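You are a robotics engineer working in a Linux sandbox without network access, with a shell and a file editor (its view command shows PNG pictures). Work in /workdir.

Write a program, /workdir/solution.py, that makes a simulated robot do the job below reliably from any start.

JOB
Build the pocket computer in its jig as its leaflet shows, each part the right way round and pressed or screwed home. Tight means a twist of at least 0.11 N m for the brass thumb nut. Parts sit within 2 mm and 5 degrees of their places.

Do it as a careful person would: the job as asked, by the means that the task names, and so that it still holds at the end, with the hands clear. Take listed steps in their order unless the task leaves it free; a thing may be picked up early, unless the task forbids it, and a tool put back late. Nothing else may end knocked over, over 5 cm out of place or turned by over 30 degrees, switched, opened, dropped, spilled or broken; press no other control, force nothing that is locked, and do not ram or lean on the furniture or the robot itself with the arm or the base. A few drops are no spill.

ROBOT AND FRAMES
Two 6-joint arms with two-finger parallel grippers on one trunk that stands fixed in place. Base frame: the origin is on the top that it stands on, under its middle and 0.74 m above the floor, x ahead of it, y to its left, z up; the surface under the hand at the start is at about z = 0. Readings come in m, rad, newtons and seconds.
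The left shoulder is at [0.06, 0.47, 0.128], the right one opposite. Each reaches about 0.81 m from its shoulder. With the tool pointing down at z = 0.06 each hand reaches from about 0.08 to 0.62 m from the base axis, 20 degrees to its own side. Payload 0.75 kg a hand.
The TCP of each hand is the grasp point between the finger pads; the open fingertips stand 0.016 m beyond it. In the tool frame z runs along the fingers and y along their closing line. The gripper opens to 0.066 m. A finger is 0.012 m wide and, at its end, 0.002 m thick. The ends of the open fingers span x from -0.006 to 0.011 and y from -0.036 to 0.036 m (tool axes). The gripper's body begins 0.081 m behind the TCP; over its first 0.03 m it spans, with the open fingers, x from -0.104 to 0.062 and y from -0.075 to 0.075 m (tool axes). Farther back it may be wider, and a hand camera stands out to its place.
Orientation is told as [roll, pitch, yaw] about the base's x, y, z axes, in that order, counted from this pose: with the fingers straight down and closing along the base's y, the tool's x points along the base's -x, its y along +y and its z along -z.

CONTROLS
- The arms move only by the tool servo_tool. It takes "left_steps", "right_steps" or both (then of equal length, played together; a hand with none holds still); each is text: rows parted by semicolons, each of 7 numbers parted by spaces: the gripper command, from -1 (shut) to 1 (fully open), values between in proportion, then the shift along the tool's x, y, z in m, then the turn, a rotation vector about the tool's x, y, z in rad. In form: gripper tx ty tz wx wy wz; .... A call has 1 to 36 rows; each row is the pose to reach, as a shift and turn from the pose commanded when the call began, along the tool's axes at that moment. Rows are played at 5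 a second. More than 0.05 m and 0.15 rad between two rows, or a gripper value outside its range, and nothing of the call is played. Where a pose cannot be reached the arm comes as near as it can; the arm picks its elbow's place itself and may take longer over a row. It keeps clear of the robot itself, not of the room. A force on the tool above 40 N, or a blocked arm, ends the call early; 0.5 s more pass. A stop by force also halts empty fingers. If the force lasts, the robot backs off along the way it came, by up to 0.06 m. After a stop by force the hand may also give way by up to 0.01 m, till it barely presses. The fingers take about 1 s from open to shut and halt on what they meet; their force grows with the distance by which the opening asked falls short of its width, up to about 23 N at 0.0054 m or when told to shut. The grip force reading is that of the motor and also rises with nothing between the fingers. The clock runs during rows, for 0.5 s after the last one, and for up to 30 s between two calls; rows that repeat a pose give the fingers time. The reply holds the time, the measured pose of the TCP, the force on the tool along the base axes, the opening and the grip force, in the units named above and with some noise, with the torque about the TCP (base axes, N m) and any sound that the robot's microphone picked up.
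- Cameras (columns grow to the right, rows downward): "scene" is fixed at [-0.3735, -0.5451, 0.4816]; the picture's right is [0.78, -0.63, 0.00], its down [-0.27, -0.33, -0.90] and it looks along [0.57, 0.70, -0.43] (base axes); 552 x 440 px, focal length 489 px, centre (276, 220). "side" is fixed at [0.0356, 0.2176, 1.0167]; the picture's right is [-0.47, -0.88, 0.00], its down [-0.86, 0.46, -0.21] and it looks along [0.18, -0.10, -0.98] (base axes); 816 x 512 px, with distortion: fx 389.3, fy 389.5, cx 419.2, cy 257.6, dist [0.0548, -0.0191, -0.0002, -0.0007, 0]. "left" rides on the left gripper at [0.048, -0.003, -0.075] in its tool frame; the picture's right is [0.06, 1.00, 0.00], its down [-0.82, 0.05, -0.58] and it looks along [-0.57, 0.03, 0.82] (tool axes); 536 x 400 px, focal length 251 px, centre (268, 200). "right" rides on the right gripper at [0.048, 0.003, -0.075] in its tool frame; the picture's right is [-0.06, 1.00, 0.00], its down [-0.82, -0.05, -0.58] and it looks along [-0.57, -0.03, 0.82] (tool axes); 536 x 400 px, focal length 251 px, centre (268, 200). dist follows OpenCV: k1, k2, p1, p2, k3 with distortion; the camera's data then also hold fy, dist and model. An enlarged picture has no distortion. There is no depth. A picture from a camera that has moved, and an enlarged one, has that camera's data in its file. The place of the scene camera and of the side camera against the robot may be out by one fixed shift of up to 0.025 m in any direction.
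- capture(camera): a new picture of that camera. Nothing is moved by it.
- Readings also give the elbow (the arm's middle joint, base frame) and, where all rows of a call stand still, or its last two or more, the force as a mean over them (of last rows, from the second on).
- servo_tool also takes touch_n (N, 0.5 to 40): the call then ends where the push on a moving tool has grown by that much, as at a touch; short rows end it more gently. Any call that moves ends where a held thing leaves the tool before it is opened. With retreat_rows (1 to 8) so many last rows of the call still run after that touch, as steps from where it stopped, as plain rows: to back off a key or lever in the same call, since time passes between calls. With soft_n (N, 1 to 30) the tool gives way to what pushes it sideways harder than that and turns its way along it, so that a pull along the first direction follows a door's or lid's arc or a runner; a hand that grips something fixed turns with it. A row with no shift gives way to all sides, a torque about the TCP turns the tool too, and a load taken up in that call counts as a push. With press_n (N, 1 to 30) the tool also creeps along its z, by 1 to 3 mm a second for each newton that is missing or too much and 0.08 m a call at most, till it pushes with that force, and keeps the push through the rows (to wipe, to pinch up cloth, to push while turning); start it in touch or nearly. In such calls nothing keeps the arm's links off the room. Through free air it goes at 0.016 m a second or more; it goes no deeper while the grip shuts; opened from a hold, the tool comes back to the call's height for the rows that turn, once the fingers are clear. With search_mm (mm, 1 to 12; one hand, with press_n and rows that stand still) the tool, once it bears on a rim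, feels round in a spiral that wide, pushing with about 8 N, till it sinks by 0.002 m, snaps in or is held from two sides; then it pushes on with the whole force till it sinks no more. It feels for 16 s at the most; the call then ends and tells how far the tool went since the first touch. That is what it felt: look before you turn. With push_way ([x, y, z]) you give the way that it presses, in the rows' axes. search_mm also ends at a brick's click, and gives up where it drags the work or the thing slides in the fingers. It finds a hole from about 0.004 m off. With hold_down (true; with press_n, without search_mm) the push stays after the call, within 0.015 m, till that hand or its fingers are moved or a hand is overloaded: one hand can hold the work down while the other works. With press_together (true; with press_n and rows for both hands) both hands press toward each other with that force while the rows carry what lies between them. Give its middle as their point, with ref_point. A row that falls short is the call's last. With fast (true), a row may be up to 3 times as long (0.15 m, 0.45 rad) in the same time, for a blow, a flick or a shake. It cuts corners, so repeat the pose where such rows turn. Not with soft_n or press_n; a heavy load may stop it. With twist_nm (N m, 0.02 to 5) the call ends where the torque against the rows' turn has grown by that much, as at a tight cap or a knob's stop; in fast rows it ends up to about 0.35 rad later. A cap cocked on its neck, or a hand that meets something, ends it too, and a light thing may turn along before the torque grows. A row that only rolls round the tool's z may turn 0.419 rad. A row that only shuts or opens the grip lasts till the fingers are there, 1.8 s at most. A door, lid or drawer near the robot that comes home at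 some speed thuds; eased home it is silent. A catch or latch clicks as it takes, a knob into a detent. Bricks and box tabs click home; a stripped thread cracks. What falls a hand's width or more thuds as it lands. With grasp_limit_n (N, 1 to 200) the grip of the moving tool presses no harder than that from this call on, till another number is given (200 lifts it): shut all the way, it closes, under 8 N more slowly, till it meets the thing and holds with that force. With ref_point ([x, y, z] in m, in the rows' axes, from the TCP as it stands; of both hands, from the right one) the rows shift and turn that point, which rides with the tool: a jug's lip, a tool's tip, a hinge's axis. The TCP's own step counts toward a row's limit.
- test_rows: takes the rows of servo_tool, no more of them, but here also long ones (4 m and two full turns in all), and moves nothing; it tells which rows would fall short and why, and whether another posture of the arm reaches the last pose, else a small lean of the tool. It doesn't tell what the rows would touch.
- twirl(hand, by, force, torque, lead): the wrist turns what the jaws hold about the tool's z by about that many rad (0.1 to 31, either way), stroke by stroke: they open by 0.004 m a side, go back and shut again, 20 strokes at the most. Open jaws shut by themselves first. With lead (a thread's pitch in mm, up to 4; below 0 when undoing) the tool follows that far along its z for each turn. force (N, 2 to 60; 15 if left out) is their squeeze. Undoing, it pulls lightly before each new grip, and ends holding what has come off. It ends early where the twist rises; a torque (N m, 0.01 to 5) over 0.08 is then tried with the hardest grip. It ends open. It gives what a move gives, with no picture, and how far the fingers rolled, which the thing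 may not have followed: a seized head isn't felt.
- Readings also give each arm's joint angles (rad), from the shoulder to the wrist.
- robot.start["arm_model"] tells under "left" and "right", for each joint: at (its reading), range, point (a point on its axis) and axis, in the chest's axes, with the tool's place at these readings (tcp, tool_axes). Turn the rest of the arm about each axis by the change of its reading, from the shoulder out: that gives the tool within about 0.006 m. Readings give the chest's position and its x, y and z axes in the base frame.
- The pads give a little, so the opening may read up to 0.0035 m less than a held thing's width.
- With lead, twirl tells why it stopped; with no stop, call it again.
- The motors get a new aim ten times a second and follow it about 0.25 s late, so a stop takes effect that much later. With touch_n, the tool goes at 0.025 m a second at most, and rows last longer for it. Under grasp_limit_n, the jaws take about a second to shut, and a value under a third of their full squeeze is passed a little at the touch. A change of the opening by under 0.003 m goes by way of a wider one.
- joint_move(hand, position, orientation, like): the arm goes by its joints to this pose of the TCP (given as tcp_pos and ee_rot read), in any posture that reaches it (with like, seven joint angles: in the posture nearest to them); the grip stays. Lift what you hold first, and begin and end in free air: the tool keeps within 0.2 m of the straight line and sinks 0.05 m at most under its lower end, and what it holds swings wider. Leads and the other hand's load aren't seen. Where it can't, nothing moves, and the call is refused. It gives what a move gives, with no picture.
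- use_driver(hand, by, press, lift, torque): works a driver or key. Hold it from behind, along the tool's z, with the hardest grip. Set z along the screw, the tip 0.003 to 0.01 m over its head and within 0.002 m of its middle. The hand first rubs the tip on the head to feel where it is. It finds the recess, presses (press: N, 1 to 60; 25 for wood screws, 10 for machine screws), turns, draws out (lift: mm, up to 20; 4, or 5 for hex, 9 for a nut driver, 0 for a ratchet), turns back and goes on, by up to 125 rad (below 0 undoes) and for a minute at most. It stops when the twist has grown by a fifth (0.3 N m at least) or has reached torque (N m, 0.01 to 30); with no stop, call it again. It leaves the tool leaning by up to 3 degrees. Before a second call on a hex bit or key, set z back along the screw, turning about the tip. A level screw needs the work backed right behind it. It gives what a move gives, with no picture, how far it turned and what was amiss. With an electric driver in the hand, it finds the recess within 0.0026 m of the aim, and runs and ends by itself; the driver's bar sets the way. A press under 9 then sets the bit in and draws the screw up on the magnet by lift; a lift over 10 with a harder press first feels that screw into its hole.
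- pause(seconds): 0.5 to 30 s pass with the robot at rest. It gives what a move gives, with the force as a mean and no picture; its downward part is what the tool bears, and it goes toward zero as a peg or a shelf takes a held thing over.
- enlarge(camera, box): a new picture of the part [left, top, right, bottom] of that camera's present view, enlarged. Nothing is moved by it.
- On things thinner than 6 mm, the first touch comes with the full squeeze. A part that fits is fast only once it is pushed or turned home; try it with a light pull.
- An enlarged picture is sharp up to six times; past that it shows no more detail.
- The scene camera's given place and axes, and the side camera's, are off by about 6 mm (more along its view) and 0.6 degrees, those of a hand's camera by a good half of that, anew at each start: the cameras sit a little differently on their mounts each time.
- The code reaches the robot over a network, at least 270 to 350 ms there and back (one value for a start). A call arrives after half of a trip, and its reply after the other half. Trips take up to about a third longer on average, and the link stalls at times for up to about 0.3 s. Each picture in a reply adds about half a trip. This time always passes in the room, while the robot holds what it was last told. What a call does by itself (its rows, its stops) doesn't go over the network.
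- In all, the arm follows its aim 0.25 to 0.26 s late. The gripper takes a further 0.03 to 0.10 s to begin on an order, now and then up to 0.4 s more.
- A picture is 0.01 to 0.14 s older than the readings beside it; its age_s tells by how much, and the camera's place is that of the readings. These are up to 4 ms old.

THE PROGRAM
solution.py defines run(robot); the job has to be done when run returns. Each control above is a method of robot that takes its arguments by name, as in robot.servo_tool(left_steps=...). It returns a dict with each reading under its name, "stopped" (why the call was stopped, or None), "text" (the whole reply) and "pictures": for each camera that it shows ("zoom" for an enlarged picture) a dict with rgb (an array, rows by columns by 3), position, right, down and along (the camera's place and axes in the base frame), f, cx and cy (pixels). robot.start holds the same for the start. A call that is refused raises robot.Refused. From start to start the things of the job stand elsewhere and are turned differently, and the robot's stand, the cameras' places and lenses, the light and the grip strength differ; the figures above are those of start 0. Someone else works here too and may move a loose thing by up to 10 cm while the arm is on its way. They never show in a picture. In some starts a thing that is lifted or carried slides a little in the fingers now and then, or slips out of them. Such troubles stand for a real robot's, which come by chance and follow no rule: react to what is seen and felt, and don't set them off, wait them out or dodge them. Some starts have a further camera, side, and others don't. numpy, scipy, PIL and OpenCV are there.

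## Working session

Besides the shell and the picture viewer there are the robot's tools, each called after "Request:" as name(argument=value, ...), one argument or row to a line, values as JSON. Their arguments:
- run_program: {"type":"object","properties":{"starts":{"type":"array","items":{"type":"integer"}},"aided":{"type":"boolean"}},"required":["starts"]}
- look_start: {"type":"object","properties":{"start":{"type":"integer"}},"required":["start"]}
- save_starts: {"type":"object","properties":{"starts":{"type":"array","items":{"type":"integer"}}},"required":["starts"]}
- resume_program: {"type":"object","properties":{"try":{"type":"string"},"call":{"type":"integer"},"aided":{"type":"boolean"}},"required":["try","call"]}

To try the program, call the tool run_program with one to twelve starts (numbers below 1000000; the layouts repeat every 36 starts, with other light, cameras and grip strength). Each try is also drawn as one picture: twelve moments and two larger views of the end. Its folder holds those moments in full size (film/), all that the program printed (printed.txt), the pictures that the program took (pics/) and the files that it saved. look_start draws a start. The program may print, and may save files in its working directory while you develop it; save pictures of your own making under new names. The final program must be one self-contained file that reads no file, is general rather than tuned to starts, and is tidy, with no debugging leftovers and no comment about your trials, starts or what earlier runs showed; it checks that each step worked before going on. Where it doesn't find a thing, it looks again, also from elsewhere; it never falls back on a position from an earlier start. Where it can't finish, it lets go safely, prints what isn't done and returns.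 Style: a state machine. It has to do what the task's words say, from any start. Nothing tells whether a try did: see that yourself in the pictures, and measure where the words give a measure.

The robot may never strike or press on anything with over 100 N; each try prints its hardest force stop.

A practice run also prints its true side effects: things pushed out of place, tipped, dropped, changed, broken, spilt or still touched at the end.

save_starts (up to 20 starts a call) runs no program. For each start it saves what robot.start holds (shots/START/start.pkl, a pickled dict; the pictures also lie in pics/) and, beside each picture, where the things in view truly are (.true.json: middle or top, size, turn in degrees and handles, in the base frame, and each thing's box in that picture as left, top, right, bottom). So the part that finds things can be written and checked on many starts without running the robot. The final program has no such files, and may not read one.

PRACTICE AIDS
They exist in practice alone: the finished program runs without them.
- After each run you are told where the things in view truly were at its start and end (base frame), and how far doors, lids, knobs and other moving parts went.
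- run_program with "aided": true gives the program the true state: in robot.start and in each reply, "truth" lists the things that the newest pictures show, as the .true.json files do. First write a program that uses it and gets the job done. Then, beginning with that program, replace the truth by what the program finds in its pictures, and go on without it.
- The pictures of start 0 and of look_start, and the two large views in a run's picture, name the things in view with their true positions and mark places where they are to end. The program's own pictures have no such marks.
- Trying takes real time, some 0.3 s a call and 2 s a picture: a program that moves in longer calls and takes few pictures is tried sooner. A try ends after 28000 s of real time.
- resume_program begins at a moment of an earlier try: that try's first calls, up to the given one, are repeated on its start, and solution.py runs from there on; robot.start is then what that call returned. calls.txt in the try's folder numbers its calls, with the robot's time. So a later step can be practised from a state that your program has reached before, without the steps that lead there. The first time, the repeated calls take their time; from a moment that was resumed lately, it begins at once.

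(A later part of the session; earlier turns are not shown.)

Request:
run_program(
  starts=[9,5,21,7,8,11,14,29],
  aided=true,
)

```text
start 9: the program ran to its end; ended at 1256 s after 657 calls; force stops 0; side effects: none; picture: runs/019_start9/film.png
truly, at the start (base frame, m): main board middle [0.057, -0.163, 0.005], turned 61.0 degrees; round speaker middle [0.395, -0.349, 0.006], turned 146.0 degrees; middle frame middle [0.263, 0.263, 0.012], turned -58.0 degrees; processor module middle [0.243, -0.231, 0.004], turned 112.0 degrees; copper heat sink middle [0.428, -0.159, 0.005], turned -91.0 degrees; lithium cell middle [0.421, -0.219, 0.009], turned -121.0 degrees; lithium cell middle [0.375, -0.04, 0.013], turned -90.0 degrees; brass thumb nut middle [0.23, -0.325, 0.006], turned -96.0 degrees; brass thumb nut middle [0.255, -0.284, 0.006], turned 170.0 degrees; screen unit middle [0.435, 0.255, 0.006], turned 60.0 degrees; keyboard unit middle [0.329, -0.194, 0.006], turned 105.0 degrees; back shell middle [0.245, 0.0, 0.023], turned -90.0 degrees; pocket computer leaflet middle [0.567, -0.07, 0.133], turned -91.0 degrees; yellow banana plug middle [0.241, -0.458, 0.006], turned -1.0 degrees; black banana plug middle [0.305, -0.483, 0.006], turned -1.0 degrees; red banana plug middle [0.175, -0.438, 0.006], turned -1.0 degrees
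truly, at the end (base frame, m): main board middle [0.274, 0.0, 0.018], turned -90.0 degrees; round speaker middle [0.271, -0.03, 0.021], turned 56.0 degrees; middle frame middle [0.245, -0.001, 0.02], turned -90.0 degrees; processor module middle [0.271, 0.028, 0.019], turned -90.0 degrees; copper heat sink middle [0.271, 0.028, 0.026], turned 0.0 degrees; lithium cell middle [0.212, 0.028, 0.02], turned -90.0 degrees; lithium cell middle [0.212, -0.028, 0.021], turned -89.0 degrees; brass thumb nut middle [0.245, -0.048, 0.037], turned 123.0 degrees; brass thumb nut middle [0.245, 0.062, 0.037], turned 44.0 degrees; screen unit middle [0.281, -0.001, 0.034], turned -89.0 degrees; keyboard unit middle [0.209, -0.001, 0.034], turned -90.0 degrees; yellow banana plug middle [0.241, -0.458, 0.006], turned -1.0 degrees; red banana plug middle [0.175, -0.438, 0.006], turned -1.0 degrees; black banana plug middle [0.305, -0.483, 0.006], turned -1.0 degrees; scorched board middle [0.25, 0.605, 0.008], turned -97.0 degrees; green banana plug middle [0.274, -0.628, 0.006], turned -1.0 degrees
All parts are built in.

start 5: the program ran to its end; ended at 1278 s after 663 calls; force stops 0; side effects: none; picture: runs/019_start5/film.png
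truly, at the start (base frame, m): main board middle [0.153, -0.163, 0.005], turned -15.0 degrees; round speaker middle [0.242, -0.248, 0.006], turned 8.0 degrees; middle frame middle [0.169, 0.242, 0.012], turned 95.0 degrees; processor module middle [0.271, -0.167, 0.004], turned -100.0 degrees; copper heat sink middle [0.026, -0.203, 0.005], turned -73.0 degrees; lithium cell middle [0.288, -0.246, 0.009], turned -88.0 degrees; lithium cell middle [0.445, -0.036, 0.009], turned -76.0 degrees; brass thumb nut middle [0.331, -0.161, 0.006], turned -101.0 degrees; brass thumb nut middle [0.197, -0.26, 0.006], turned -19.0 degrees; screen unit middle [0.401, 0.267, 0.006], turned 61.0 degrees; keyboard unit middle [0.372, -0.318, 0.006], turned 106.0 degrees; back shell middle [0.245, 0.0, 0.023], turned -90.0 degrees; black banana plug middle [0.305, -0.483, 0.006], turned -1.0 degrees; pocket computer leaflet middle [0.557, -0.079, 0.133], turned -85.0 degrees; yellow banana plug middle [0.241, -0.458, 0.006], turned -1.0 degrees; red banana plug middle [0.175, -0.438, 0.006], turned -1.0 degrees
truly, at the end (base frame, m): main board middle [0.275, 0.0, 0.018], turned -90.0 degrees; round speaker middle [0.272, -0.03, 0.021], turned -81.0 degrees; middle frame middle [0.245, 0.0, 0.02], turned -90.0 degrees; processor module middle [0.272, 0.028, 0.019], turned -90.0 degrees; copper heat sink middle [0.272, 0.028, 0.026], turned 180.0 degrees; lithium cell middle [0.212, 0.028, 0.02], turned -89.0 degrees; lithium cell middle [0.212, -0.028, 0.02], turned -89.0 degrees; brass thumb nut middle [0.245, -0.048, 0.037], turned 114.0 degrees; brass thumb nut middle [0.245, 0.062, 0.037], turned -163.0 degrees; screen unit middle [0.281, 0.0, 0.034], turned -90.0 degrees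; keyboard unit middle [0.209, 0.0, 0.034], turned -90.0 degrees; yellow banana plug middle [0.241, -0.458, 0.006], turned -1.0 degrees; red banana plug middle [0.175, -0.438, 0.006], turned -1.0 degrees; black banana plug middle [0.305, -0.483, 0.006], turned -1.0 degrees; scorched board middle [0.25, 0.605, 0.008], turned -97.0 degrees; green banana plug middle [0.274, -0.628, 0.006], turned -1.0 degrees
All parts are built in.

start 21: the program ran to its end; ended at 1342 s after 723 calls; force stops 0; side effects: none; picture: runs/019_start21/film.png
truly, at the start (base frame, m): main board middle [0.084, -0.309, 0.005], turned 160.0 degrees; round speaker middle [0.227, -0.149, 0.006], turned -162.0 degrees; middle frame middle [0.148, 0.271, 0.012], turned -40.0 degrees; processor module middle [0.537, -0.225, 0.004], turned 69.0 degrees; copper heat sink middle [0.279, 0.126, 0.005], turned -8.0 degrees; lithium cell middle [0.432, -0.066, 0.009], turned 157.0 degrees; lithium cell middle [0.122, 0.004, 0.009], turned 87.0 degrees; brass thumb nut middle [0.303, -0.115, 0.006], turned -47.0 degrees; brass thumb nut middle [0.139, -0.229, 0.006], turned -57.0 degrees; screen unit middle [0.385, 0.291, 0.006], turned -129.0 degrees; keyboard unit middle [0.371, -0.248, 0.006], turned -81.0 degrees; back shell middle [0.245, 0.0, 0.023], turned -90.0 degrees; pocket computer leaflet middle [0.578, 0.039, 0.133], turned -89.0 degrees; yellow banana plug middle [0.241, -0.458, 0.006], turned -1.0 degrees; red banana plug middle [0.175, -0.438, 0.006], turned -1.0 degrees; black banana plug middle [0.305, -0.483, 0.006], turned -1.0 degrees
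truly, at the end (base frame, m): main board middle [0.275, 0.001, 0.018], turned -90.0 degrees; round speaker middle [0.272, -0.03, 0.021], turned 14.0 degrees; middle frame middle [0.245, 0.0, 0.02], turned -89.0 degrees; processor module middle [0.272, 0.029, 0.019], turned -90.0 degrees; copper heat sink middle [0.272, 0.029, 0.026], turned -180.0 degrees; lithium cell middle [0.212, -0.028, 0.02], turned -90.0 degrees; lithium cell middle [0.212, 0.028, 0.02], turned -90.0 degrees; brass thumb nut middle [0.245, -0.048, 0.037], turned 124.0 degrees; brass thumb nut middle [0.245, 0.062, 0.037], turned 120.0 degrees; screen unit middle [0.282, 0.001, 0.034], turned -89.0 degrees; keyboard unit middle [0.209, 0.0, 0.034], turned -90.0 degrees; yellow banana plug middle [0.241, -0.458, 0.006], turned -1.0 degrees; red banana plug middle [0.175, -0.438, 0.006], turned -1.0 degrees; black banana plug middle [0.305, -0.483, 0.006], turned -1.0 degrees; scorched board middle [0.25, 0.605, 0.008], turned -97.0 degrees; green banana plug middle [0.274, -0.628, 0.006], turned -1.0 degrees
All parts are built in.

start 7: the program ran to its end; ended at 1236 s after 674 calls; force stops 0; side effects: none; picture: runs/019_start7/film.png
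truly, at the start (base frame, m): main board middle [0.037, -0.196, 0.005], turned -154.0 degrees; round speaker middle [0.308, -0.143, 0.006], turned -58.0 degrees; middle frame middle [0.132, 0.224, 0.012], turned 63.0 degrees; processor module middle [0.092, -0.041, 0.004], turned 112.0 degrees; copper heat sink middle [0.085, -0.103, 0.005], turned 42.0 degrees; lithium cell middle [0.398, -0.043, 0.012], turned -2.0 degrees; lithium cell middle [0.249, -0.171, 0.009], turned -55.0 degrees; brass thumb nut middle [0.353, -0.151, 0.006], turned 57.0 degrees; brass thumb nut middle [0.231, -0.398, 0.006], turned -145.0 degrees; screen unit middle [0.378, 0.204, 0.006], turned -94.0 degrees; keyboard unit middle [0.48, -0.24, 0.006], turned -106.0 degrees; yellow banana plug middle [0.241, -0.458, 0.006], turned -1.0 degrees; black banana plug middle [0.305, -0.483, 0.006], turned -1.0 degrees; red banana plug middle [0.175, -0.438, 0.006], turned -1.0 degrees; dock leaflet middle [0.448, 0.745, 0.133], turned -90.0 degrees; scorched board middle [0.25, 0.605, 0.008], turned -97.0 degrees
truly, at the end (base frame, m): main board middle [0.275, 0.0, 0.018], turned -90.0 degrees; round speaker middle [0.272, -0.03, 0.021], turned -147.0 degrees; middle frame middle [0.245, 0.0, 0.02], turned -90.0 degrees; processor module middle [0.272, 0.028, 0.019], turned -90.0 degrees; copper heat sink middle [0.272, 0.028, 0.026], turned -90.0 degrees; lithium cell middle [0.212, -0.028, 0.02], turned -90.0 degrees; lithium cell middle [0.212, 0.028, 0.02], turned -90.0 degrees; brass thumb nut middle [0.245, -0.048, 0.037], turned -124.0 degrees; brass thumb nut middle [0.245, 0.062, 0.037], turned 87.0 degrees; screen unit middle [0.282, 0.0, 0.034], turned -90.0 degrees;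 keyboard unit middle [0.209, 0.0, 0.034], turned -90.0 degrees; yellow banana plug middle [0.241, -0.458, 0.006], turned -1.0 degrees; red banana plug middle [0.175, -0.438, 0.006], turned -1.0 degrees; black banana plug middle [0.305, -0.483, 0.006], turned -1.0 degrees; scorched board middle [0.25, 0.605, 0.008], turned -97.0 degrees; green banana plug middle [0.274, -0.628, 0.006], turned -1.0 degrees
All parts are built in.

start 8: the program ran to its end; ended at 1299 s after 679 calls; force stops 0; side effects: none; picture: runs/019_start8/film.png
truly, at the start (base frame, m): main board middle [0.229, -0.209, 0.005], turned -68.0 degrees; round speaker middle [0.118, -0.287, 0.006], turned 127.0 degrees; middle frame middle [0.123, 0.229, 0.012], turned -132.0 degrees; processor module middle [0.344, 0.14, 0.004], turned -20.0 degrees; copper heat sink middle [0.127, -0.357, 0.005], turned 53.0 degrees; lithium cell middle [0.109, -0.05, 0.009], turned -116.0 degrees; lithium cell middle [0.325, -0.182, 0.009], turned 70.0 degrees; brass thumb nut middle [0.315, -0.267, 0.006], turned 146.0 degrees; brass thumb nut middle [0.235, -0.376, 0.006], turned 172.0 degrees; screen unit middle [0.333, 0.303, 0.006], turned -91.0 degrees; keyboard unit middle [0.478, -0.33, 0.006], turned 158.0 degrees; yellow banana plug middle [0.241, -0.458, 0.006], turned -1.0 degrees; black banana plug middle [0.305, -0.483, 0.006], turned -1.0 degrees; red banana plug middle [0.175, -0.438, 0.006], turned -1.0 degrees; scorched board middle [0.25, 0.605, 0.008], turned -97.0 degrees; dock leaflet middle [0.448, 0.745, 0.133], turned -90.0 degrees
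truly, at the end (base frame, m): main board middle [0.275, 0.0, 0.018], turned -90.0 degrees; round speaker middle [0.272, -0.03, 0.021], turned 37.0 degrees; middle frame middle [0.245, 0.0, 0.02], turned -90.0 degrees; processor module middle [0.272, 0.028, 0.019], turned -90.0 degrees; copper heat sink middle [0.272, 0.028, 0.026], turned 179.0 degrees; lithium cell middle [0.212, -0.028, 0.021], turned -89.0 degrees; lithium cell middle [0.212, 0.028, 0.02], turned -90.0 degrees; brass thumb nut middle [0.245, 0.062, 0.037], turned 72.0 degrees; brass thumb nut middle [0.245, -0.048, 0.037], turned 27.0 degrees; screen unit middle [0.282, 0.0, 0.034], turned -90.0 degrees; keyboard unit middle [0.209, -0.001, 0.034], turned -90.0 degrees; yellow banana plug middle [0.241, -0.458, 0.006], turned -1.0 degrees; red banana plug middle [0.175, -0.438, 0.006], turned -1.0 degrees; black banana plug middle [0.305, -0.483, 0.006], turned -1.0 degrees; scorched board middle [0.25, 0.605, 0.008], turned -97.0 degrees; green banana plug middle [0.274, -0.628, 0.006], turned -1.0 degrees
All parts are built in.

start 11: the program ran to its end; ended at 2050 s after 1032 calls; force stops 0; side effects: none; picture: runs/019_start11/film.png
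truly, at the start (base frame, m): main board middle [0.06, -0.175, 0.005], turned 148.0 degrees; round speaker middle [0.176, -0.212, 0.006], turned -57.0 degrees; middle frame middle [0.196, 0.237, 0.012], turned -157.0 degrees; processor module middle [0.212, -0.331, 0.004], turned 85.0 degrees; copper heat sink middle [0.089, -0.266, 0.005], turned 69.0 degrees; lithium cell middle [0.395, 0.113, 0.009], turned -17.0 degrees; lithium cell middle [0.427, 0.04, 0.009], turned -126.0 degrees; brass thumb nut middle [0.42, -0.104, 0.006], turned 109.0 degrees; brass thumb nut middle [0.263, -0.338, 0.006], turned -153.0 degrees; screen unit middle [0.383, 0.229, 0.006], turned -72.0 degrees; keyboard unit middle [0.378, -0.231, 0.006], turned 96.0 degrees; scorched board middle [0.25, 0.605, 0.008], turned -97.0 degrees; dock leaflet middle [0.449, 0.745, 0.133], turned -90.0 degrees; yellow banana plug middle [0.241, -0.458, 0.006], turned -1.0 degrees; red banana plug middle [0.175, -0.438, 0.006], turned -1.0 degrees; black banana plug middle [0.305, -0.483, 0.006], turned -1.0 degrees
truly, at the end (base frame, m): main board middle [0.276, -0.001, 0.018], turned -90.0 degrees; round speaker middle [0.273, -0.031, 0.021], turned -147.0 degrees; middle frame middle [0.245, 0.0, 0.02], turned -90.0 degrees; processor module middle [0.273, 0.027, 0.019], turned -90.0 degrees; copper heat sink middle [0.273, 0.027, 0.026], turned -90.0 degrees; lithium cell middle [0.212, -0.029, 0.021], turned -90.0 degrees; lithium cell middle [0.213, 0.027, 0.021], turned -90.0 degrees; brass thumb nut middle [0.245, 0.062, 0.037], turned 50.0 degrees; brass thumb nut middle [0.264, 0.063, 0.015], turned 112.0 degrees; screen unit middle [0.383, 0.229, 0.006], turned -72.0 degrees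; keyboard unit middle [0.378, -0.231, 0.006], turned 96.0 degrees; yellow banana plug middle [0.241, -0.458, 0.006], turned -1.0 degrees; red banana plug middle [0.175, -0.438, 0.006], turned -1.0 degrees; black banana plug middle [0.305, -0.483, 0.006], turned -1.0 degrees; scorched board middle [0.25, 0.605, 0.008], turned -97.0 degrees; green banana plug middle [0.274, -0.628, 0.006], turned -1.0 degrees
Not done: brass thumb nut, screen unit, keyboard unit (the brass thumb nut was not found).

start 14: the program ran to its end; ended at 1196 s after 625 calls; force stops 0; side effects: none; picture: runs/019_start14/film.png
truly, at the start (base frame, m): main board middle [0.058, -0.152, 0.005], turned -107.0 degrees; round speaker middle [0.175, -0.296, 0.006], turned 144.0 degrees; middle frame middle [-0.005, 0.203, 0.012], turned 34.0 degrees; processor module middle [0.082, -0.285, 0.004], turned -102.0 degrees; copper heat sink middle [0.359, -0.143, 0.005], turned -86.0 degrees; lithium cell middle [0.288, -0.089, 0.009], turned -91.0 degrees; lithium cell middle [0.224, -0.172, 0.009], turned 104.0 degrees; brass thumb nut middle [0.162, -0.361, 0.006], turned 177.0 degrees; brass thumb nut middle [0.254, -0.246, 0.006], turned -138.0 degrees; screen unit middle [0.295, 0.261, 0.006], turned -60.0 degrees; keyboard unit middle [0.361, -0.27, 0.006], turned -132.0 degrees; black banana plug middle [0.255, -0.483, 0.006], turned -1.0 degrees; yellow banana plug middle [0.191, -0.458, 0.006], turned -1.0 degrees; dock leaflet middle [0.399, 0.745, 0.133], turned -90.0 degrees; red banana plug middle [0.125, -0.438, 0.006], turned -1.0 degrees; scorched board middle [0.2, 0.605, 0.008], turned -97.0 degrees
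truly, at the end (base frame, m): main board middle [0.225, 0.001, 0.018], turned -90.0 degrees; round speaker middle [0.221, -0.029, 0.021], turned 54.0 degrees; middle frame middle [0.194, 0.0, 0.02], turned -90.0 degrees; processor module middle [0.222, 0.029, 0.019], turned -90.0 degrees; copper heat sink middle [0.222, 0.029, 0.026], turned 180.0 degrees; lithium cell middle [0.162, -0.028, 0.021], turned -89.0 degrees; lithium cell middle [0.162, 0.028, 0.021], turned -90.0 degrees; brass thumb nut middle [0.195, -0.048, 0.037], turned 178.0 degrees; brass thumb nut middle [0.195, 0.062, 0.037], turned 102.0 degrees; screen unit middle [0.231, 0.0, 0.034], turned -90.0 degrees; keyboard unit middle [0.158, 0.0, 0.034], turned -90.0 degrees; yellow banana plug middle [0.191, -0.458, 0.006], turned -1.0 degrees; black banana plug middle [0.255, -0.483, 0.006], turned -1.0 degrees; red banana plug middle [0.125, -0.438, 0.006], turned -1.0 degrees; scorched board middle [0.2, 0.605, 0.008], turned -97.0 degrees; green banana plug middle [0.224, -0.628, 0.006], turned -1.0 degrees
All parts are built in.
Not sure: a brass thumb nut slips in the fingers before it is felt to be tight.

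start 29: the program ran to its end; ended at 1362 s after 724 calls; force stops 0; side effects: none; picture: runs/019_start29/film.png
truly, at the start (base frame, m): main board middle [0.014, -0.196, 0.005], turned -157.0 degrees; round speaker middle [0.395, -0.297, 0.006], turned -66.0 degrees; middle frame middle [0.127, 0.292, 0.012], turned 57.0 degrees; processor module middle [0.095, -0.289, 0.004], turned 123.0 degrees; copper heat sink middle [0.13, -0.096, 0.005], turned 9.0 degrees; lithium cell middle [0.319, 0.237, 0.009], turned -58.0 degrees; lithium cell middle [0.334, 0.116, 0.009], turned -100.0 degrees; brass thumb nut middle [0.375, -0.253, 0.006], turned -115.0 degrees; brass thumb nut middle [0.212, -0.109, 0.006], turned 31.0 degrees; screen unit middle [0.465, 0.367, 0.006], turned 180.0 degrees; keyboard unit middle [0.316, -0.124, 0.006], turned -125.0 degrees; back shell middle [0.245, 0.05, 0.023], turned -90.0 degrees; pocket computer leaflet middle [0.565, 0.066, 0.133], turned -86.0 degrees; yellow banana plug middle [0.241, -0.408, 0.006], turned -1.0 degrees; red banana plug middle [0.175, -0.388, 0.006], turned -1.0 degrees; black banana plug middle [0.305, -0.433, 0.006], turned -1.0 degrees
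truly, at the end (base frame, m): main board middle [0.275, 0.05, 0.018], turned -90.0 degrees; round speaker middle [0.272, 0.021, 0.021], turned -156.0 degrees; middle frame middle [0.245, 0.049, 0.02], turned -90.0 degrees; processor module middle [0.272, 0.078, 0.019], turned -90.0 degrees; copper heat sink middle [0.272, 0.078, 0.026], turned 90.0 degrees; lithium cell middle [0.212, 0.078, 0.021], turned -90.0 degrees; lithium cell middle [0.212, 0.022, 0.021], turned -91.0 degrees; brass thumb nut middle [0.245, 0.112, 0.037], turned 122.0 degrees; brass thumb nut middle [0.245, 0.002, 0.037], turned -151.0 degrees; screen unit middle [0.282, 0.049, 0.034], turned -90.0 degrees; keyboard unit middle [0.209, 0.049, 0.034], turned -90.0 degrees; yellow banana plug middle [0.241, -0.408, 0.006], turned -1.0 degrees; black banana plug middle [0.305, -0.433, 0.006], turned -1.0 degrees; red banana plug middle [0.175, -0.388, 0.006], turned -1.0 degrees; green banana plug middle [0.274, -0.578, 0.006], turned -1.0 degrees; blue banana plug middle [0.208, -0.588, 0.006], turned -1.0 degrees
All parts are built in.
```

```bash
cd /workdir; ls; ls runs | tail -20; wc -l dev/*.py; cat show.sh; cat solution.py
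```

```text
__pycache__
dev
dev_018
ds
mont.py
ovm.py
pics
runs
shots
show.sh
solution.py
start0
tab.py
014_start13
014_start2
014_start7
015_start13
016_start13
017_start32
018_start0
018_start16
018_start2
018_start30
018_start4
018_start9
019_start11
019_start14
019_start21
019_start29
019_start5
019_start7
019_start8
019_start9
   268 dev/arm.py
    25 dev/b1.py
    19 dev/b2.py
    23 dev/b3.py
    21 dev/b4.py
    33 dev/ba.py
    23 dev/base.py
   212 dev/bench.py
    19 dev/d0.py
     7 dev/d1.py
    34 dev/d2.py
    21 dev/d3.py
     5 dev/d4.py
    16 dev/d5.py
    36 dev/d6.py
    18 dev/d7.py
    11 dev/d8.py
    26 dev/ds.py
    22 dev/e1.py
     8 dev/e2.py
     8 dev/ed.py
   119 dev/finder.py
    11 dev/g1.py
    74 dev/geom.py
   405 dev/handling.py
    74 dev/harness.py
   199 dev/job.py
    25 dev/kin.py
     8 dev/l1.py
    14 dev/l2.py
    20 dev/l3.py
    14 dev/l4.py
    14 dev/l5.py
     7 dev/lg.py
    27 dev/m1.py
    20 dev/m2.py
   120 dev/models.py
    97 dev/parts.py
   136 dev/planner.py
    19 dev/plot.py
    36 dev/pm.py
    39 dev/rec.py
    18 dev/s1.py
    18 dev/s2.py
     6 dev/s3.py
    14 dev/s4.py
    14 dev/s5.py
     7 dev/s6.py
   166 dev/seeing.py
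    12 dev/sol_log.py
    40 dev/sol_screwexp.py
   118 dev/solids.py
    13 dev/t1.py
    19 dev/t2.py
    22 dev/t3.py
    10 dev/t4.py
    63 dev/tools.py
     7 dev/tr.py
   172 dev/vision.py
  3052 total
#!/bin/bash
# show.sh run pattern
cat /workdir/runs/$1/out.txt | tr -s ' ' | sed -E 's/(left|right) joints allow a turn[^]]*\]( \/ )?//; s/\| None \|//' | grep -E "$2" | cut -c1-${3:-220}
import sys; sys.path.insert(0,'/workdir/dev')
from harness import *
class X(Job):
    def watch_work(self):
        r=super().watch_work(); truth(self.part.name); return r
    def inspect(self):
        try: super().inspect()
        finally: truth(self.part.name)
    def on_recover(self):
        if self.part: truth(self.part.name)
        return super().on_recover()
    def stroke(self,hard):
        r=super().stroke(hard)
        if hard: truth(self.part.name)
        self.tights=getattr(self,'tights',0)+(r=='tight')
        if self.tights==2:
            self.tights=0; self.regrip(200)
            try: self.arm.roll(0,step=.1)
            except Setback: self.arm.set_opening(.025)
            note('EXTRA',self.arm); truth(self.part.name)
        return r
def run(robot): play(robot,X)
```

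```bash
cd /workdir/dev; cat geom.py solids.py vision.py models.py
```

```text
import contextlib
import math

import cv2
import numpy as np
from scipy.spatial.transform import Rotation

# ---------------------------------------------------------------------------- geometry

MM = 1e-3
DEG = math.pi / 180
UP = np.array([0.0, 0.0, 1.0])
TOOL_DOWN = np.diag([-1.0, 1.0, -1.0])
inv = np.linalg.inv
norm = np.linalg.norm


def turn(vector):
    return cv2.Rodrigues(np.asarray(vector, float))[0]


def turn_vector(rotation):
    return Rotation.from_matrix(rotation).as_rotvec()


def pose(rotation=None, position=(0, 0, 0)):
    result = np.eye(4)
    if rotation is not None:
        result[:3, :3] = rotation
    result[:3, 3] = position
    return result


def flat_pose(x, y, z=0.0, yaw=0.0):
    return pose(turn((0, 0, yaw)), (x, y, z))


def step_pose(step):
    """The pose for a shift and a rotation vector."""
    return pose(turn(step[3:]), step[:3])


def pose_step(transform):
    return np.r_[transform[:3, 3], turn_vector(transform[:3, :3])]


def offset(target, place):
    """The step from a target to a place, in mm and degrees."""
    return pose_step(inv(target) @ place) / np.repeat([MM, DEG], 3)


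def apply(transform, points):
    return np.asarray(points, float) @ transform[:3, :3].T + transform[:3, 3]


def yaw_of(transform):
    return math.atan2(transform[1, 0], transform[0, 0])


def wrap(angle):
    return (angle + math.pi) % (2 * math.pi) - math.pi


def adjoint(transform):
    """Carries a small step from the frame `transform` into the frame it is given in."""
    rotation, position = transform[:3, :3], transform[:3, 3]
    result = np.kron(np.eye(2), rotation)
    result[:3, 3:] = np.cross(position, rotation.T).T
    return result


def spread(shift_mm, turn_deg):
    """Covariance of a small step; each argument is one number or one for each axis."""
    return np.diag(np.r_[np.ones(3) * shift_mm * MM, np.ones(3) * turn_deg * DEG] ** 2)
from geom import *

# ---------------------------------------------------------------------------- solids

COLOURS = {
    "table": (180, 180, 180), "jig": (108, 107, 112), "black": (58, 56, 57), "glass": (30, 27, 27),
    "finger": (38, 37, 35), "green": (72, 100, 58), "pcb": (58, 122, 80), "blue": (48, 68, 128),
    "orange": (230, 115, 55), "red": (195, 50, 42), "purple": (115, 60, 160), "brass": (200, 150, 55),
    "copper": (200, 115, 60), "metal": (175, 170, 165), "cream": (220, 208, 180), "grille": (76, 73, 75),
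    "paper": (215, 208, 195), "bore": (95, 68, 25),
}


class Solid:
    """A convex prism or frustum, given in mm. Edges of a plain solid are not used for fitting."""

    def __init__(self, lower, upper, colour, plain=False):
        self.material, self.colour, self.plain = colour, np.array(COLOURS[colour], float), plain
        lower, upper = np.array(lower, float) * MM, np.array(upper, float) * MM
        self.corners = np.vstack([lower, upper])
        lower_next, upper_next = np.roll(lower, -1, 0), np.roll(upper, -1, 0)
        sides = np.cross(upper_next - lower, upper - lower_next)
        caps = [np.cross(ring, np.roll(ring, -1, 0)).sum(0) for ring in (lower, upper)]
        normals, anchors = np.vstack([sides, caps]), np.vstack([lower, lower[0], upper[0]])
        normals /= norm(normals, axis=1, keepdims=True)
        normals *= np.sign(((anchors - self.corners.mean(0)) * normals).sum(1))[:, None]
        self.normals, self.offsets = normals, (normals * anchors).sum(1)
        count = len(lower)
        sides = normals[:count]
        self.edges = np.stack([
            np.vstack([lower, upper, lower]), np.vstack([lower_next, upper_next, upper]), np.vstack([sides] * 3),
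            np.vstack([np.tile(normals[-2], (count, 1)), np.tile(normals[-1], (count, 1)), np.roll(sides, 1, 0)]),
        ], 1)

    def moved(self, place, plain):
        return Solid(*np.split(apply(place, self.corners) / MM, 2), self.material, self.plain or plain)


def prism(outline, z0, z1, colour, plain=False):
    return Solid([(x, y, z0) for x, y in outline], [(x, y, z1) for x, y in outline], colour, plain)


def box(x, y, length, width, z0, z1, colour, radius=0.0, plain=False):
    angles = np.arange(4) * 30 * DEG if radius else [0.0]
    outline = [(x + sx * (length / 2 - radius) + radius * math.cos(a + k * 90 * DEG),
                y + sy * (width / 2 - radius) + radius * math.sin(a + k * 90 * DEG))
               for k, (sx, sy) in enumerate([(1, 1), (-1, 1), (-1, -1), (1, -1)]) for a in angles]
    return prism(outline, z0, z1, colour, plain)


def circle(diameter):
    angles = np.arange(32) * math.pi / 16
    return np.c_[np.cos(angles), np.sin(angles)] * diameter / 2


def disc(x, y, diameter, z0, z1, colour, plain=False):
    return prism(circle(diameter) + (x, y), z0, z1, colour, plain)


def rod(x0, x1, z, diameter, colour):
    return Solid(*[[(x, a, z + b) for a, b in circle(diameter)] for x in (x0, x1)], colour)


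class Shape:
    """Solids that move together."""

    def __init__(self, solids):
        self.solids = solids
        shown = [(index, solid) for index, solid in enumerate(solids) if not solid.plain]
        self.edges = np.concatenate([solid.edges for _, solid in shown])
        self.edge_owner = np.concatenate([[index] * len(solid.edges) for index, solid in shown])
        corners = np.vstack([solid.corners for solid in solids])
        self.low, self.high = corners.min(0), corners.max(0)
        self.middle = (self.low + self.high) / 2
        self.corners = np.array([(x, y, z) for x in (self.low[0], self.high[0])
                                 for y in (self.low[1], self.high[1]) for z in (self.low[2], self.high[2])])

    def distance(self, points, enough=0.02):
        """About the least distance of points from the shape, up to `enough`."""
        points = points[(np.maximum(self.low - points, points - self.high) < enough).all(1)]
        if not len(points):
            return enough
        return min(enough, *((points @ solid.normals.T - solid.offsets).max(1).min() for solid in self.solids))


def rays_towards(corners, rays, among):
    """Those of the rays that may hit a body with these corners."""
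    if corners[:, 2].max() < 0.005:
        return among[:0]
    if corners[:, 2].min() < 0.005:
        return among
    flat = corners[:, :2] / corners[:, 2:]
    (x0, y0), (x1, y1), (x, y) = flat.min(0), flat.max(0), rays[among, :2].T
    return among[(x > x0) & (x < x1) & (y > y0) & (y < y1)]


def cast(bodies, rays):
    """First hit of rays (x, y, 1) from a camera on bodies [(shape, pose in the camera's frame)].

    Gives its depth, the index of the body, that of the solid, and the shaded colour."""
    depth, body_hit, solid_hit = np.full(len(rays), np.inf), np.full(len(rays), -1), np.full(len(rays), -1)
    colour = np.tile(np.array(COLOURS["table"], float), (len(rays), 1))
    for body, (shape, place) in enumerate(bodies):
        among = rays_towards(apply(place, shape.corners), rays, np.arange(len(rays)))
        origin, directions = inv(place)[:3, 3], rays @ place[:3, :3]
        for index, solid in enumerate(shape.solids if len(among) else ()):
            near = rays_towards(apply(place, solid.corners), rays, among)
            if not len(near):
                continue
            slope = directions[near] @ solid.normals.T + 1e-12
            reach = (solid.offsets - solid.normals @ origin) / slope
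            entries = np.where(slope < 0, reach, -np.inf)
            entry, face = entries.max(1), entries.argmax(1)
            hit = (entry < np.where(slope > 0, reach, np.inf).min(1)) & (entry > 0) & (entry < depth[near])
            near = near[hit]
            depth[near], body_hit[near], solid_hit[near] = entry[hit], body, index
            colour[near] = solid.colour * (0.62 + 0.38 * solid.normals[face[hit], 2:])
    return depth, body_hit, solid_hit, colour
from solids import *

# ---------------------------------------------------------------------------- pictures and model fitting

OPPONENT = np.array([[0.333, 0.333, 0.333], [0.8, -0.8, 0.0], [0.4, 0.4, -0.8]], np.float32)


def sample(image, points):
    """Interpolated image values at points [..., (column, row)]."""
    grid = points.reshape(len(points), -1, 2).astype(np.float32)
    values = cv2.remap(image, grid[..., 0], grid[..., 1], cv2.INTER_LINEAR, borderMode=cv2.BORDER_REPLICATE)
    return values.reshape(*points.shape[:-1], -1)


def table_colour(rgb):
    """The colour of the bench top, which is the commonest light grey in a picture."""
    pixels = cv2.resize(rgb, None, fx=0.25, fy=0.25, interpolation=cv2.INTER_AREA).reshape(-1, 3).astype(float)
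    grey = pixels[(np.ptp(pixels, axis=1) < 0.25 * pixels.max(1))
                  & (pixels.mean(1) > 0.7 * np.percentile(pixels.mean(1), 85))]
    return np.median(grey if len(grey) > 50 else pixels, 0)


class View:
    """A picture, balanced so that the bench top has a standard grey."""

    def __init__(self, picture, white):
        self.rgb = picture["rgb"].astype(np.float32) * (np.array(COLOURS["table"]) / white).astype(np.float32)
        self.image = self.rgb @ OPPONENT.T
        self.f, self.centre = picture["f"], np.array([picture["cx"], picture["cy"]]) - 0.5
        self.size = np.array(self.rgb.shape[1::-1])

    def project(self, points):
        return points[..., :2] / np.maximum(points[..., 2:], 0.005) * self.f + self.centre

    def rays(self, pixels):
        return np.c_[(pixels - self.centre) / self.f, np.ones(len(pixels))]

    def shows(self, pixels, margin=3):
        return ((pixels > margin) & (pixels < self.size - 1 - margin)).all(-1)


class Outline:
    """Points on those edges of a shape that a view should show, each with its expected contrast."""

    def __init__(self, view, shape, place, others, spacing=4.0, most=900):
        self.view = view
        start, end, face_a, face_b = shape.edges.transpose(1, 0, 2)
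        sight = inv(place)[:3, 3] - start
        front_a, front_b = (face_a * sight).sum(1) > 0, (face_b * sight).sum(1) > 0
        crease = (face_a * face_b).sum(1) < 0.8
        length = norm(view.project(apply(place, start)) - view.project(apply(place, end)), axis=1)
        length = np.minimum(length, 1500) * ((front_a != front_b) | (front_a & crease))
        total = np.r_[0, np.cumsum(length)]
        along = np.arange(spacing / 2, total[-1], spacing)
        edge = np.searchsorted(total, along, "right") - 1
        points = start[edge] + (end - start)[edge] * ((along - total[edge]) / length[edge])[:, None]
        seen = apply(place, points)
        keep = np.flatnonzero(view.shows(view.project(seen)) & (seen[:, 2] > 0.02))
        keep = keep[np.unique(np.linspace(0, len(keep) - 1, min(len(keep), 2 * most)).astype(int))]
        edge, points, seen = edge[keep], points[keep], seen[keep]
        pixels = view.project(seen)
        tangent = view.project(apply(place, points + 0.01 * (end - start)[edge])) - pixels
        normals = tangent[:, ::-1] * (1, -1) / (norm(tangent, axis=1, keepdims=True) + 1e-12)
        rays = view.rays(np.vstack([pixels + k * normals for k in (-0.3, 0.3, -2.0, 2.0)]))
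        depth, body, solid, colour = (a.reshape(4, len(points), *a.shape[1:])
                                      for a in cast([(shape, place)] + others, rays))
        own = (body[:2] == 0) & (solid[:2] == shape.edge_owner[edge])
        open_sight = own.any(0) & (own | (depth[:2] > seen[:, 2] - 1.2 * MM)).all(0)
        contrast = (colour[1] - colour[0]) @ OPPONENT.T
        strength = norm(contrast, axis=1)
        uncrowded = (norm(colour[2:] - colour[:2], axis=2) < 0.35 * strength + 6).all(0)
        keep = open_sight & uncrowded & (strength > 12)
        self.points, self.normals, self.edge = points[keep], normals[keep], edge[keep]
        self.contrast = contrast[keep] / strength[keep, None]
        self.strength = strength[keep]

    def jacobian(self, place):
        """Pixels that each point moves along its normal for a small step of the shape."""
        seen = apply(place, self.points)
        gradient = np.c_[self.normals, -(self.normals * seen[:, :2]).sum(1) / seen[:, 2]] * self.view.f / seen[:, 2:]
        gradient = gradient @ place[:3, :3]
        return np.c_[gradient, np.cross(self.points, gradient)]

    def responses(self, place, reach):
        """How well the picture shows each edge at every half pixel up to `reach` pixels off, from 0 to 1."""
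        offsets = np.arange(-2 * reach - 2, 2 * reach + 3) / 2
        pixels = self.view.project(apply(place, self.points))[:, None] + self.normals[:, None] * offsets[:, None]
        tangent = (self.normals[:, ::-1] * (1, -1))[:, None]
        profile = sum(sample(self.view.image, pixels + k * tangent) for k in (-1, 0, 1)) / 3
        change = profile[:, 4:] + profile[:, 3:-1] - profile[:, 1:-3] - profile[:, :-4]
        size = norm(change, axis=2)
        match = np.maximum((change * self.contrast[:, None]).sum(2), 0) ** 2 / (size + 1e-6)
        return match / (match + 8 + 0.25 * self.strength[:, None])

    def offsets(self, place, reach):
        """Offset to the likeliest edge for each point, in pixels, and the trust in it."""
        response = self.responses(place, reach + 1)
        left, middle, right = response[:, :-2], response[:, 1:-1], response[:, 2:]
        where = (np.arange(middle.shape[1]) - middle.shape[1] // 2) / 2
        peaks = middle * ((middle >= left) & (middle > right))
        best = np.arange(len(peaks)), (peaks * np.exp(-(where / reach) ** 2)).argmax(1)
        bend = np.minimum(left[best] - 2 * middle[best] + right[best], -1e-6)
        fine = np.clip((left[best] - right[best]) / (4 * bend), -0.25, 0.25)
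        return where[best[1]] + fine, np.clip(peaks[best] * 2.5 - 0.4, 0, 1)


class Fit:
    """A fitted pose, its covariance, the share of the edges that were found there, and their number."""

    def __init__(self, place, covariance, support, count):
        self.place, self.covariance, self.support, self.count = place, covariance, support, count
        self.score, self.facing = 0.0, 0.0


def search(view, shape, place, covariance, others):
    """The pose within the given uncertainty at which the most edges show."""
    random = np.random.default_rng(0)
    root = np.linalg.cholesky(covariance + 1e-14 * np.eye(6))
    best, width = np.zeros(6), 1.0
    for _ in range(4):
        current = place @ step_pose(root @ best)
        outline = Outline(view, shape, current, others, 3.0, 350)
        if len(outline.points) < 12:
            break
        jacobian = outline.jacobian(current) @ root
        scatter = np.sqrt((jacobian ** 2).sum(1).mean()) * width
        reach = int(min(3 * scatter + 3, 70))
        response = outline.responses(current, reach).astype(np.float32)
        rows = np.arange(len(response))
        seeds, local = np.zeros((1, 6)), width
        for _ in range(4):
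            blur = max(scatter * local / width * 0.25, 0.5)
            smooth = cv2.dilate(response, np.ones((1, 2 * int(blur) + 1), np.uint8))
            smooth = cv2.GaussianBlur(smooth, (6 * int(blur + 1) * 2 + 1, 1), 2 * blur)
            trials = seeds[random.integers(len(seeds), size=1200)] + random.normal(size=(1200, 6)) * local
            trials[:len(seeds)] = seeds
            columns = np.clip(np.rint(2 * (trials @ jacobian.T + reach)).astype(int), 0, 4 * reach)
            scores = smooth[rows, columns].mean(1) - 0.002 * ((trials + best) ** 2).sum(1)
            seeds, local = trials[np.argsort(-scores)[:20]], local * 0.45
        best, width = best + seeds[0], width * 0.55
        if scatter < 4:
            break
    return place @ step_pose(root @ best)


def refine(views, shape, start, prior, covariance, others):
    """Least-squares fit of a shape's edges in views taken from one place, held by a prior pose."""
    place, prior_weight = start, inv(covariance)
    normal, support, count = prior_weight, 0.0, 0
    for reach, tolerance in ((4, 2.0), (3, 1.0), (2, 0.6)):
        outlines = [o for o in (Outline(view, shape, place, others) for view in views) if len(o.points) > 3]
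        if not outlines:
            break
        scales = [math.sqrt(o.view.f / views[0].f) for o in outlines]
        found = [o.offsets(place, math.ceil(reach * scale)) for o, scale in zip(outlines, scales)]
        offset = np.concatenate([f[0] / scale for f, scale in zip(found, scales)])
        trust = np.concatenate([f[1] for f in found])
        jacobian = np.vstack([o.jacobian(place) / scale for o, scale in zip(outlines, scales)])
        away, step = pose_step(inv(prior) @ place), np.zeros(6)
        for _ in range(8):
            miss = offset - jacobian @ step
            weight = trust / (1 + (miss / tolerance) ** 2) ** 2
            normal = jacobian.T @ (jacobian * weight[:, None]) + prior_weight
            step = np.linalg.solve(normal, jacobian.T @ (weight * offset) - prior_weight @ away)
        place = place @ step_pose(step)
        support, count = float(np.mean((trust > 0.2) & (abs(miss) < 0.9))), len(miss)
    return Fit(place, inv(normal), support, count)


def fit(views, shape, prior, covariance, others=()):
    others = list(others)
    return refine(views, shape, search(views[0], shape, prior, covariance, others), prior, covariance, others)
from solids import *

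# ---------------------------------------------------------------------------- the kit
# Shapes are in mm with z = 0 at their foot. Seen as on the leaflet, x points right and y away.

SIDES = (-1, 1)
QUADRANTS = ((1, 1), (-1, 1), (-1, -1), (1, -1))
STUDS = (-62, 48)


def jig_shape():
    solids = [box(0, 0, 176, 154, 0, 5, "jig", 5)]
    for a in SIDES:
        solids += [box(99 * a, 0, 22, 24, 0, 3.8, "jig"), disc(100 * a, 0, 8.6, 3.8, 6.4, "metal", plain=True)]
    for a, b in QUADRANTS:
        solids += [box(78.6 * a, 59.6 * b, 6, 22, 5, 7.9, "jig"), box(67.6 * a, 67.6 * b, 16, 6, 5, 7.9, "jig")]
    return Shape(solids)


def rack_shape():
    """The cell rack, in the jig's frame."""
    solids = [box(0, 130, 150, 34, 0, 4, "jig", 3), box(0, 130, 196, 24, 0, 3.8, "jig")]
    solids += [box(x * a, 130 + 10 * b, 4, 2, 4, 8, "jig") for x in (22, 58) for a, b in QUADRANTS]
    return Shape(solids + [disc(87 * a, 130, 8.6, 3.8, 6.4, "metal") for a in SIDES])


def shell_shape():
    """The back shell as it lies in the jig."""
    solids = [box(0, 0, 150, 128, 5, 8.9, "green", 2.5), box(0, -33, 116, 25, 8.9, 10.9, "black")]
    solids += [box(x, -33, 11.2, 14.4, 10.9, 11, "red") for x in (-8.5, 47.5)]
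    for a in SIDES:
        solids += [disc(50 * a, 48, 8, 8.9, 12.9, "green"), disc(50 * a, 12, 8, 8.9, 12.9, "green"),
                   disc(50 * a, 48, 3.6, 12.9, 20, "jig", plain=True)]
    for a, b in QUADRANTS:
        solids += [box(x * a, -33 + 11.15 * b, 5.8, 2.8, 10.9, 20.3, "black") for x in (10, 46)]
    for x in (-56, 0, 56):
        solids += [box(x, -33, 5, 13, 10.9, 23, "black", plain=True), box(x, -33, 1.9, 12.3, 23, 26.1, "metal")]
    for x in STUDS:
        solids += [disc(x, 0, 6, 8.9, 25, "green", plain=True), disc(x, 0, 5.1, 25, 39, "metal"),
                   Solid([(x + a, b, 39) for a, b in circle(5.1)], [(x + a, b, 41) for a, b in circle(3.1)], "metal")]
    return Shape(solids)


def board_shape():
    solids = [box(0, 0, 112, 50, 0, 2, "blue", 2), box(0, -22.5, 24, 5, 2, 9.1, "cream"),
              box(-53, -3, 4.1, 24.1, 2, 2.1, "orange")]
    for x, length in ((-28, 13.7), (0, 15.6), (28, 13.7)):
        solids += [box(x, 20.7, length, 9, 8.8, 9.1, "metal"), box(x, 20.7, length, 9, 2, 8.8, "grille", plain=True)]
    for a in SIDES:
        solids += [box(-28, -3 + 8.33 * a, 40.7, 2.05, 2, 4.7, "cream"), disc(50 * a, 18, 7.4, 2, 2.05, "brass"),
                   box(-28 + 19.33 * a, -3, 2.05, 14.6, 2, 4.7, "cream")]
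    outer, inner = circle(21.2)[::2] + (30, -3), circle(17)[::2] + (30, -3)
    return Shape(solids + [prism([outer[k - 1], outer[k], inner[k], inner[k - 1]], 2, 5.5, "black") for k in range(16)])


def processor_shape():
    return Shape([box(0, 0, 44, 30, 3, 4.8, "pcb", 1.5), box(0, 0, 36, 14, 0, 3, "black", plain=True),
                  box(0, 0, 24, 24, 4.8, 7, "pcb", plain=True), box(0, 0, 23.3, 23.3, 7, 7.8, "metal"),
                  box(-20, 0, 4.2, 24.1, 4.8, 4.9, "orange")])


def sink_shape():
    return Shape([box(0, 0, 28, 28, 0, 4, "copper")]
                 + [box(6.25 * a, 6.25 * b, 3, 3, 4, 10, "copper") for a in range(-2, 3) for b in range(-2, 3)])


def speaker_shape():
    return Shape([disc(0, 0, 28, 5, 12, "grille"), disc(0, 0, 16, 0, 5, "black")])


def cell_shape():
    return Shape([rod(-24.5, 15.2, 9, 18, "purple"), rod(15.2, 24, 9, 18, "red")])


def frame_shape():
    solids = [box(0, 0, 140.4, 16, 17.5, 23, "black"), box(68, 0, 12, 12.2, 23, 23.1, "orange")]
    for a in SIDES:
        solids += [box(0, 61.6 * a, 150, 4.8, 0, 23, "black"), box(72.6 * a, 0, 4.8, 118.4, 0, 23, "black")]
    return Shape(solids + [disc(x, 0, 5.9, 23, 23.05, "glass") for x in STUDS])


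def nut_shape():
    return Shape([disc(0, 0, 15, 0, 11, "brass"), disc(0, 0, 5.55, 11, 11.05, "bore")])


def screen_shape():
    return Shape([box(0, 0, 149.5, 55.4, 4, 11, "green", 2.5), box(0, 0, 138, 44, 0, 4, "black", plain=True),
                  box(0, 2, 123.3, 41.8, 11, 11.8, "glass"), box(57.2, -23.6, 10.5, 3.4, 11, 11.1, "orange")])


def keyboard_shape():
    solids = [box(0, 0, 149.5, 55.4, 4, 10.9, "green", 2.5), box(0, 0, 138, 44, 0, 4, "black", plain=True)]
    for row in range(4):
        for column in range(12):
            if (row, column) != (0, 6):
                extra = 11 * ((row, column) == (0, 5))
                x, y = (column - 5.5) * 11 + extra / 2, (row - 1.5) * 11.5
                rings = [[(x + a * (size + extra) / 2, y + b * size / 2, z) for a, b in QUADRANTS]
                         for size, z in ((9, 10.9), (8.07, 13))]
                solids.append(Solid(*rings, "orange" if (row, column) == (3, 0) else "cream"))
    return Shape(solids)


def leaflet_shape():
    """The leaning leaflet; its foot runs along x."""
    return Shape([Solid(*[[(210 * a, y + 2 * b + 2, z) for a, b in QUADRANTS] for y, z in ((0, 0), (153, 265))],
                        "paper")])


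def finger_shape(opening):
    """Both fingers in the tool's frame."""
    solids = []
    for side in SIDES:
        def section(x0, x1, y0, y1, z):
            return [(x, side * (opening / MM / 2 + y), z) for x, y in ((x0, y0), (x1, y0), (x1, y1), (x0, y1))]
        middle = section(-11.1, 14.0, 2.6, 14.6, -12)
        solids += [Solid(section(-1.3, 8.7, -0.1, 1.65, 16), middle, "finger"),
                   Solid(middle, section(-28, 23, 7, 37, -60), "finger", plain=True),
                   Solid(section(0, 27, 5, 36, -36), section(-20, 30, 7, 40, -70), "finger", plain=True)]
    return Shape(solids)
```

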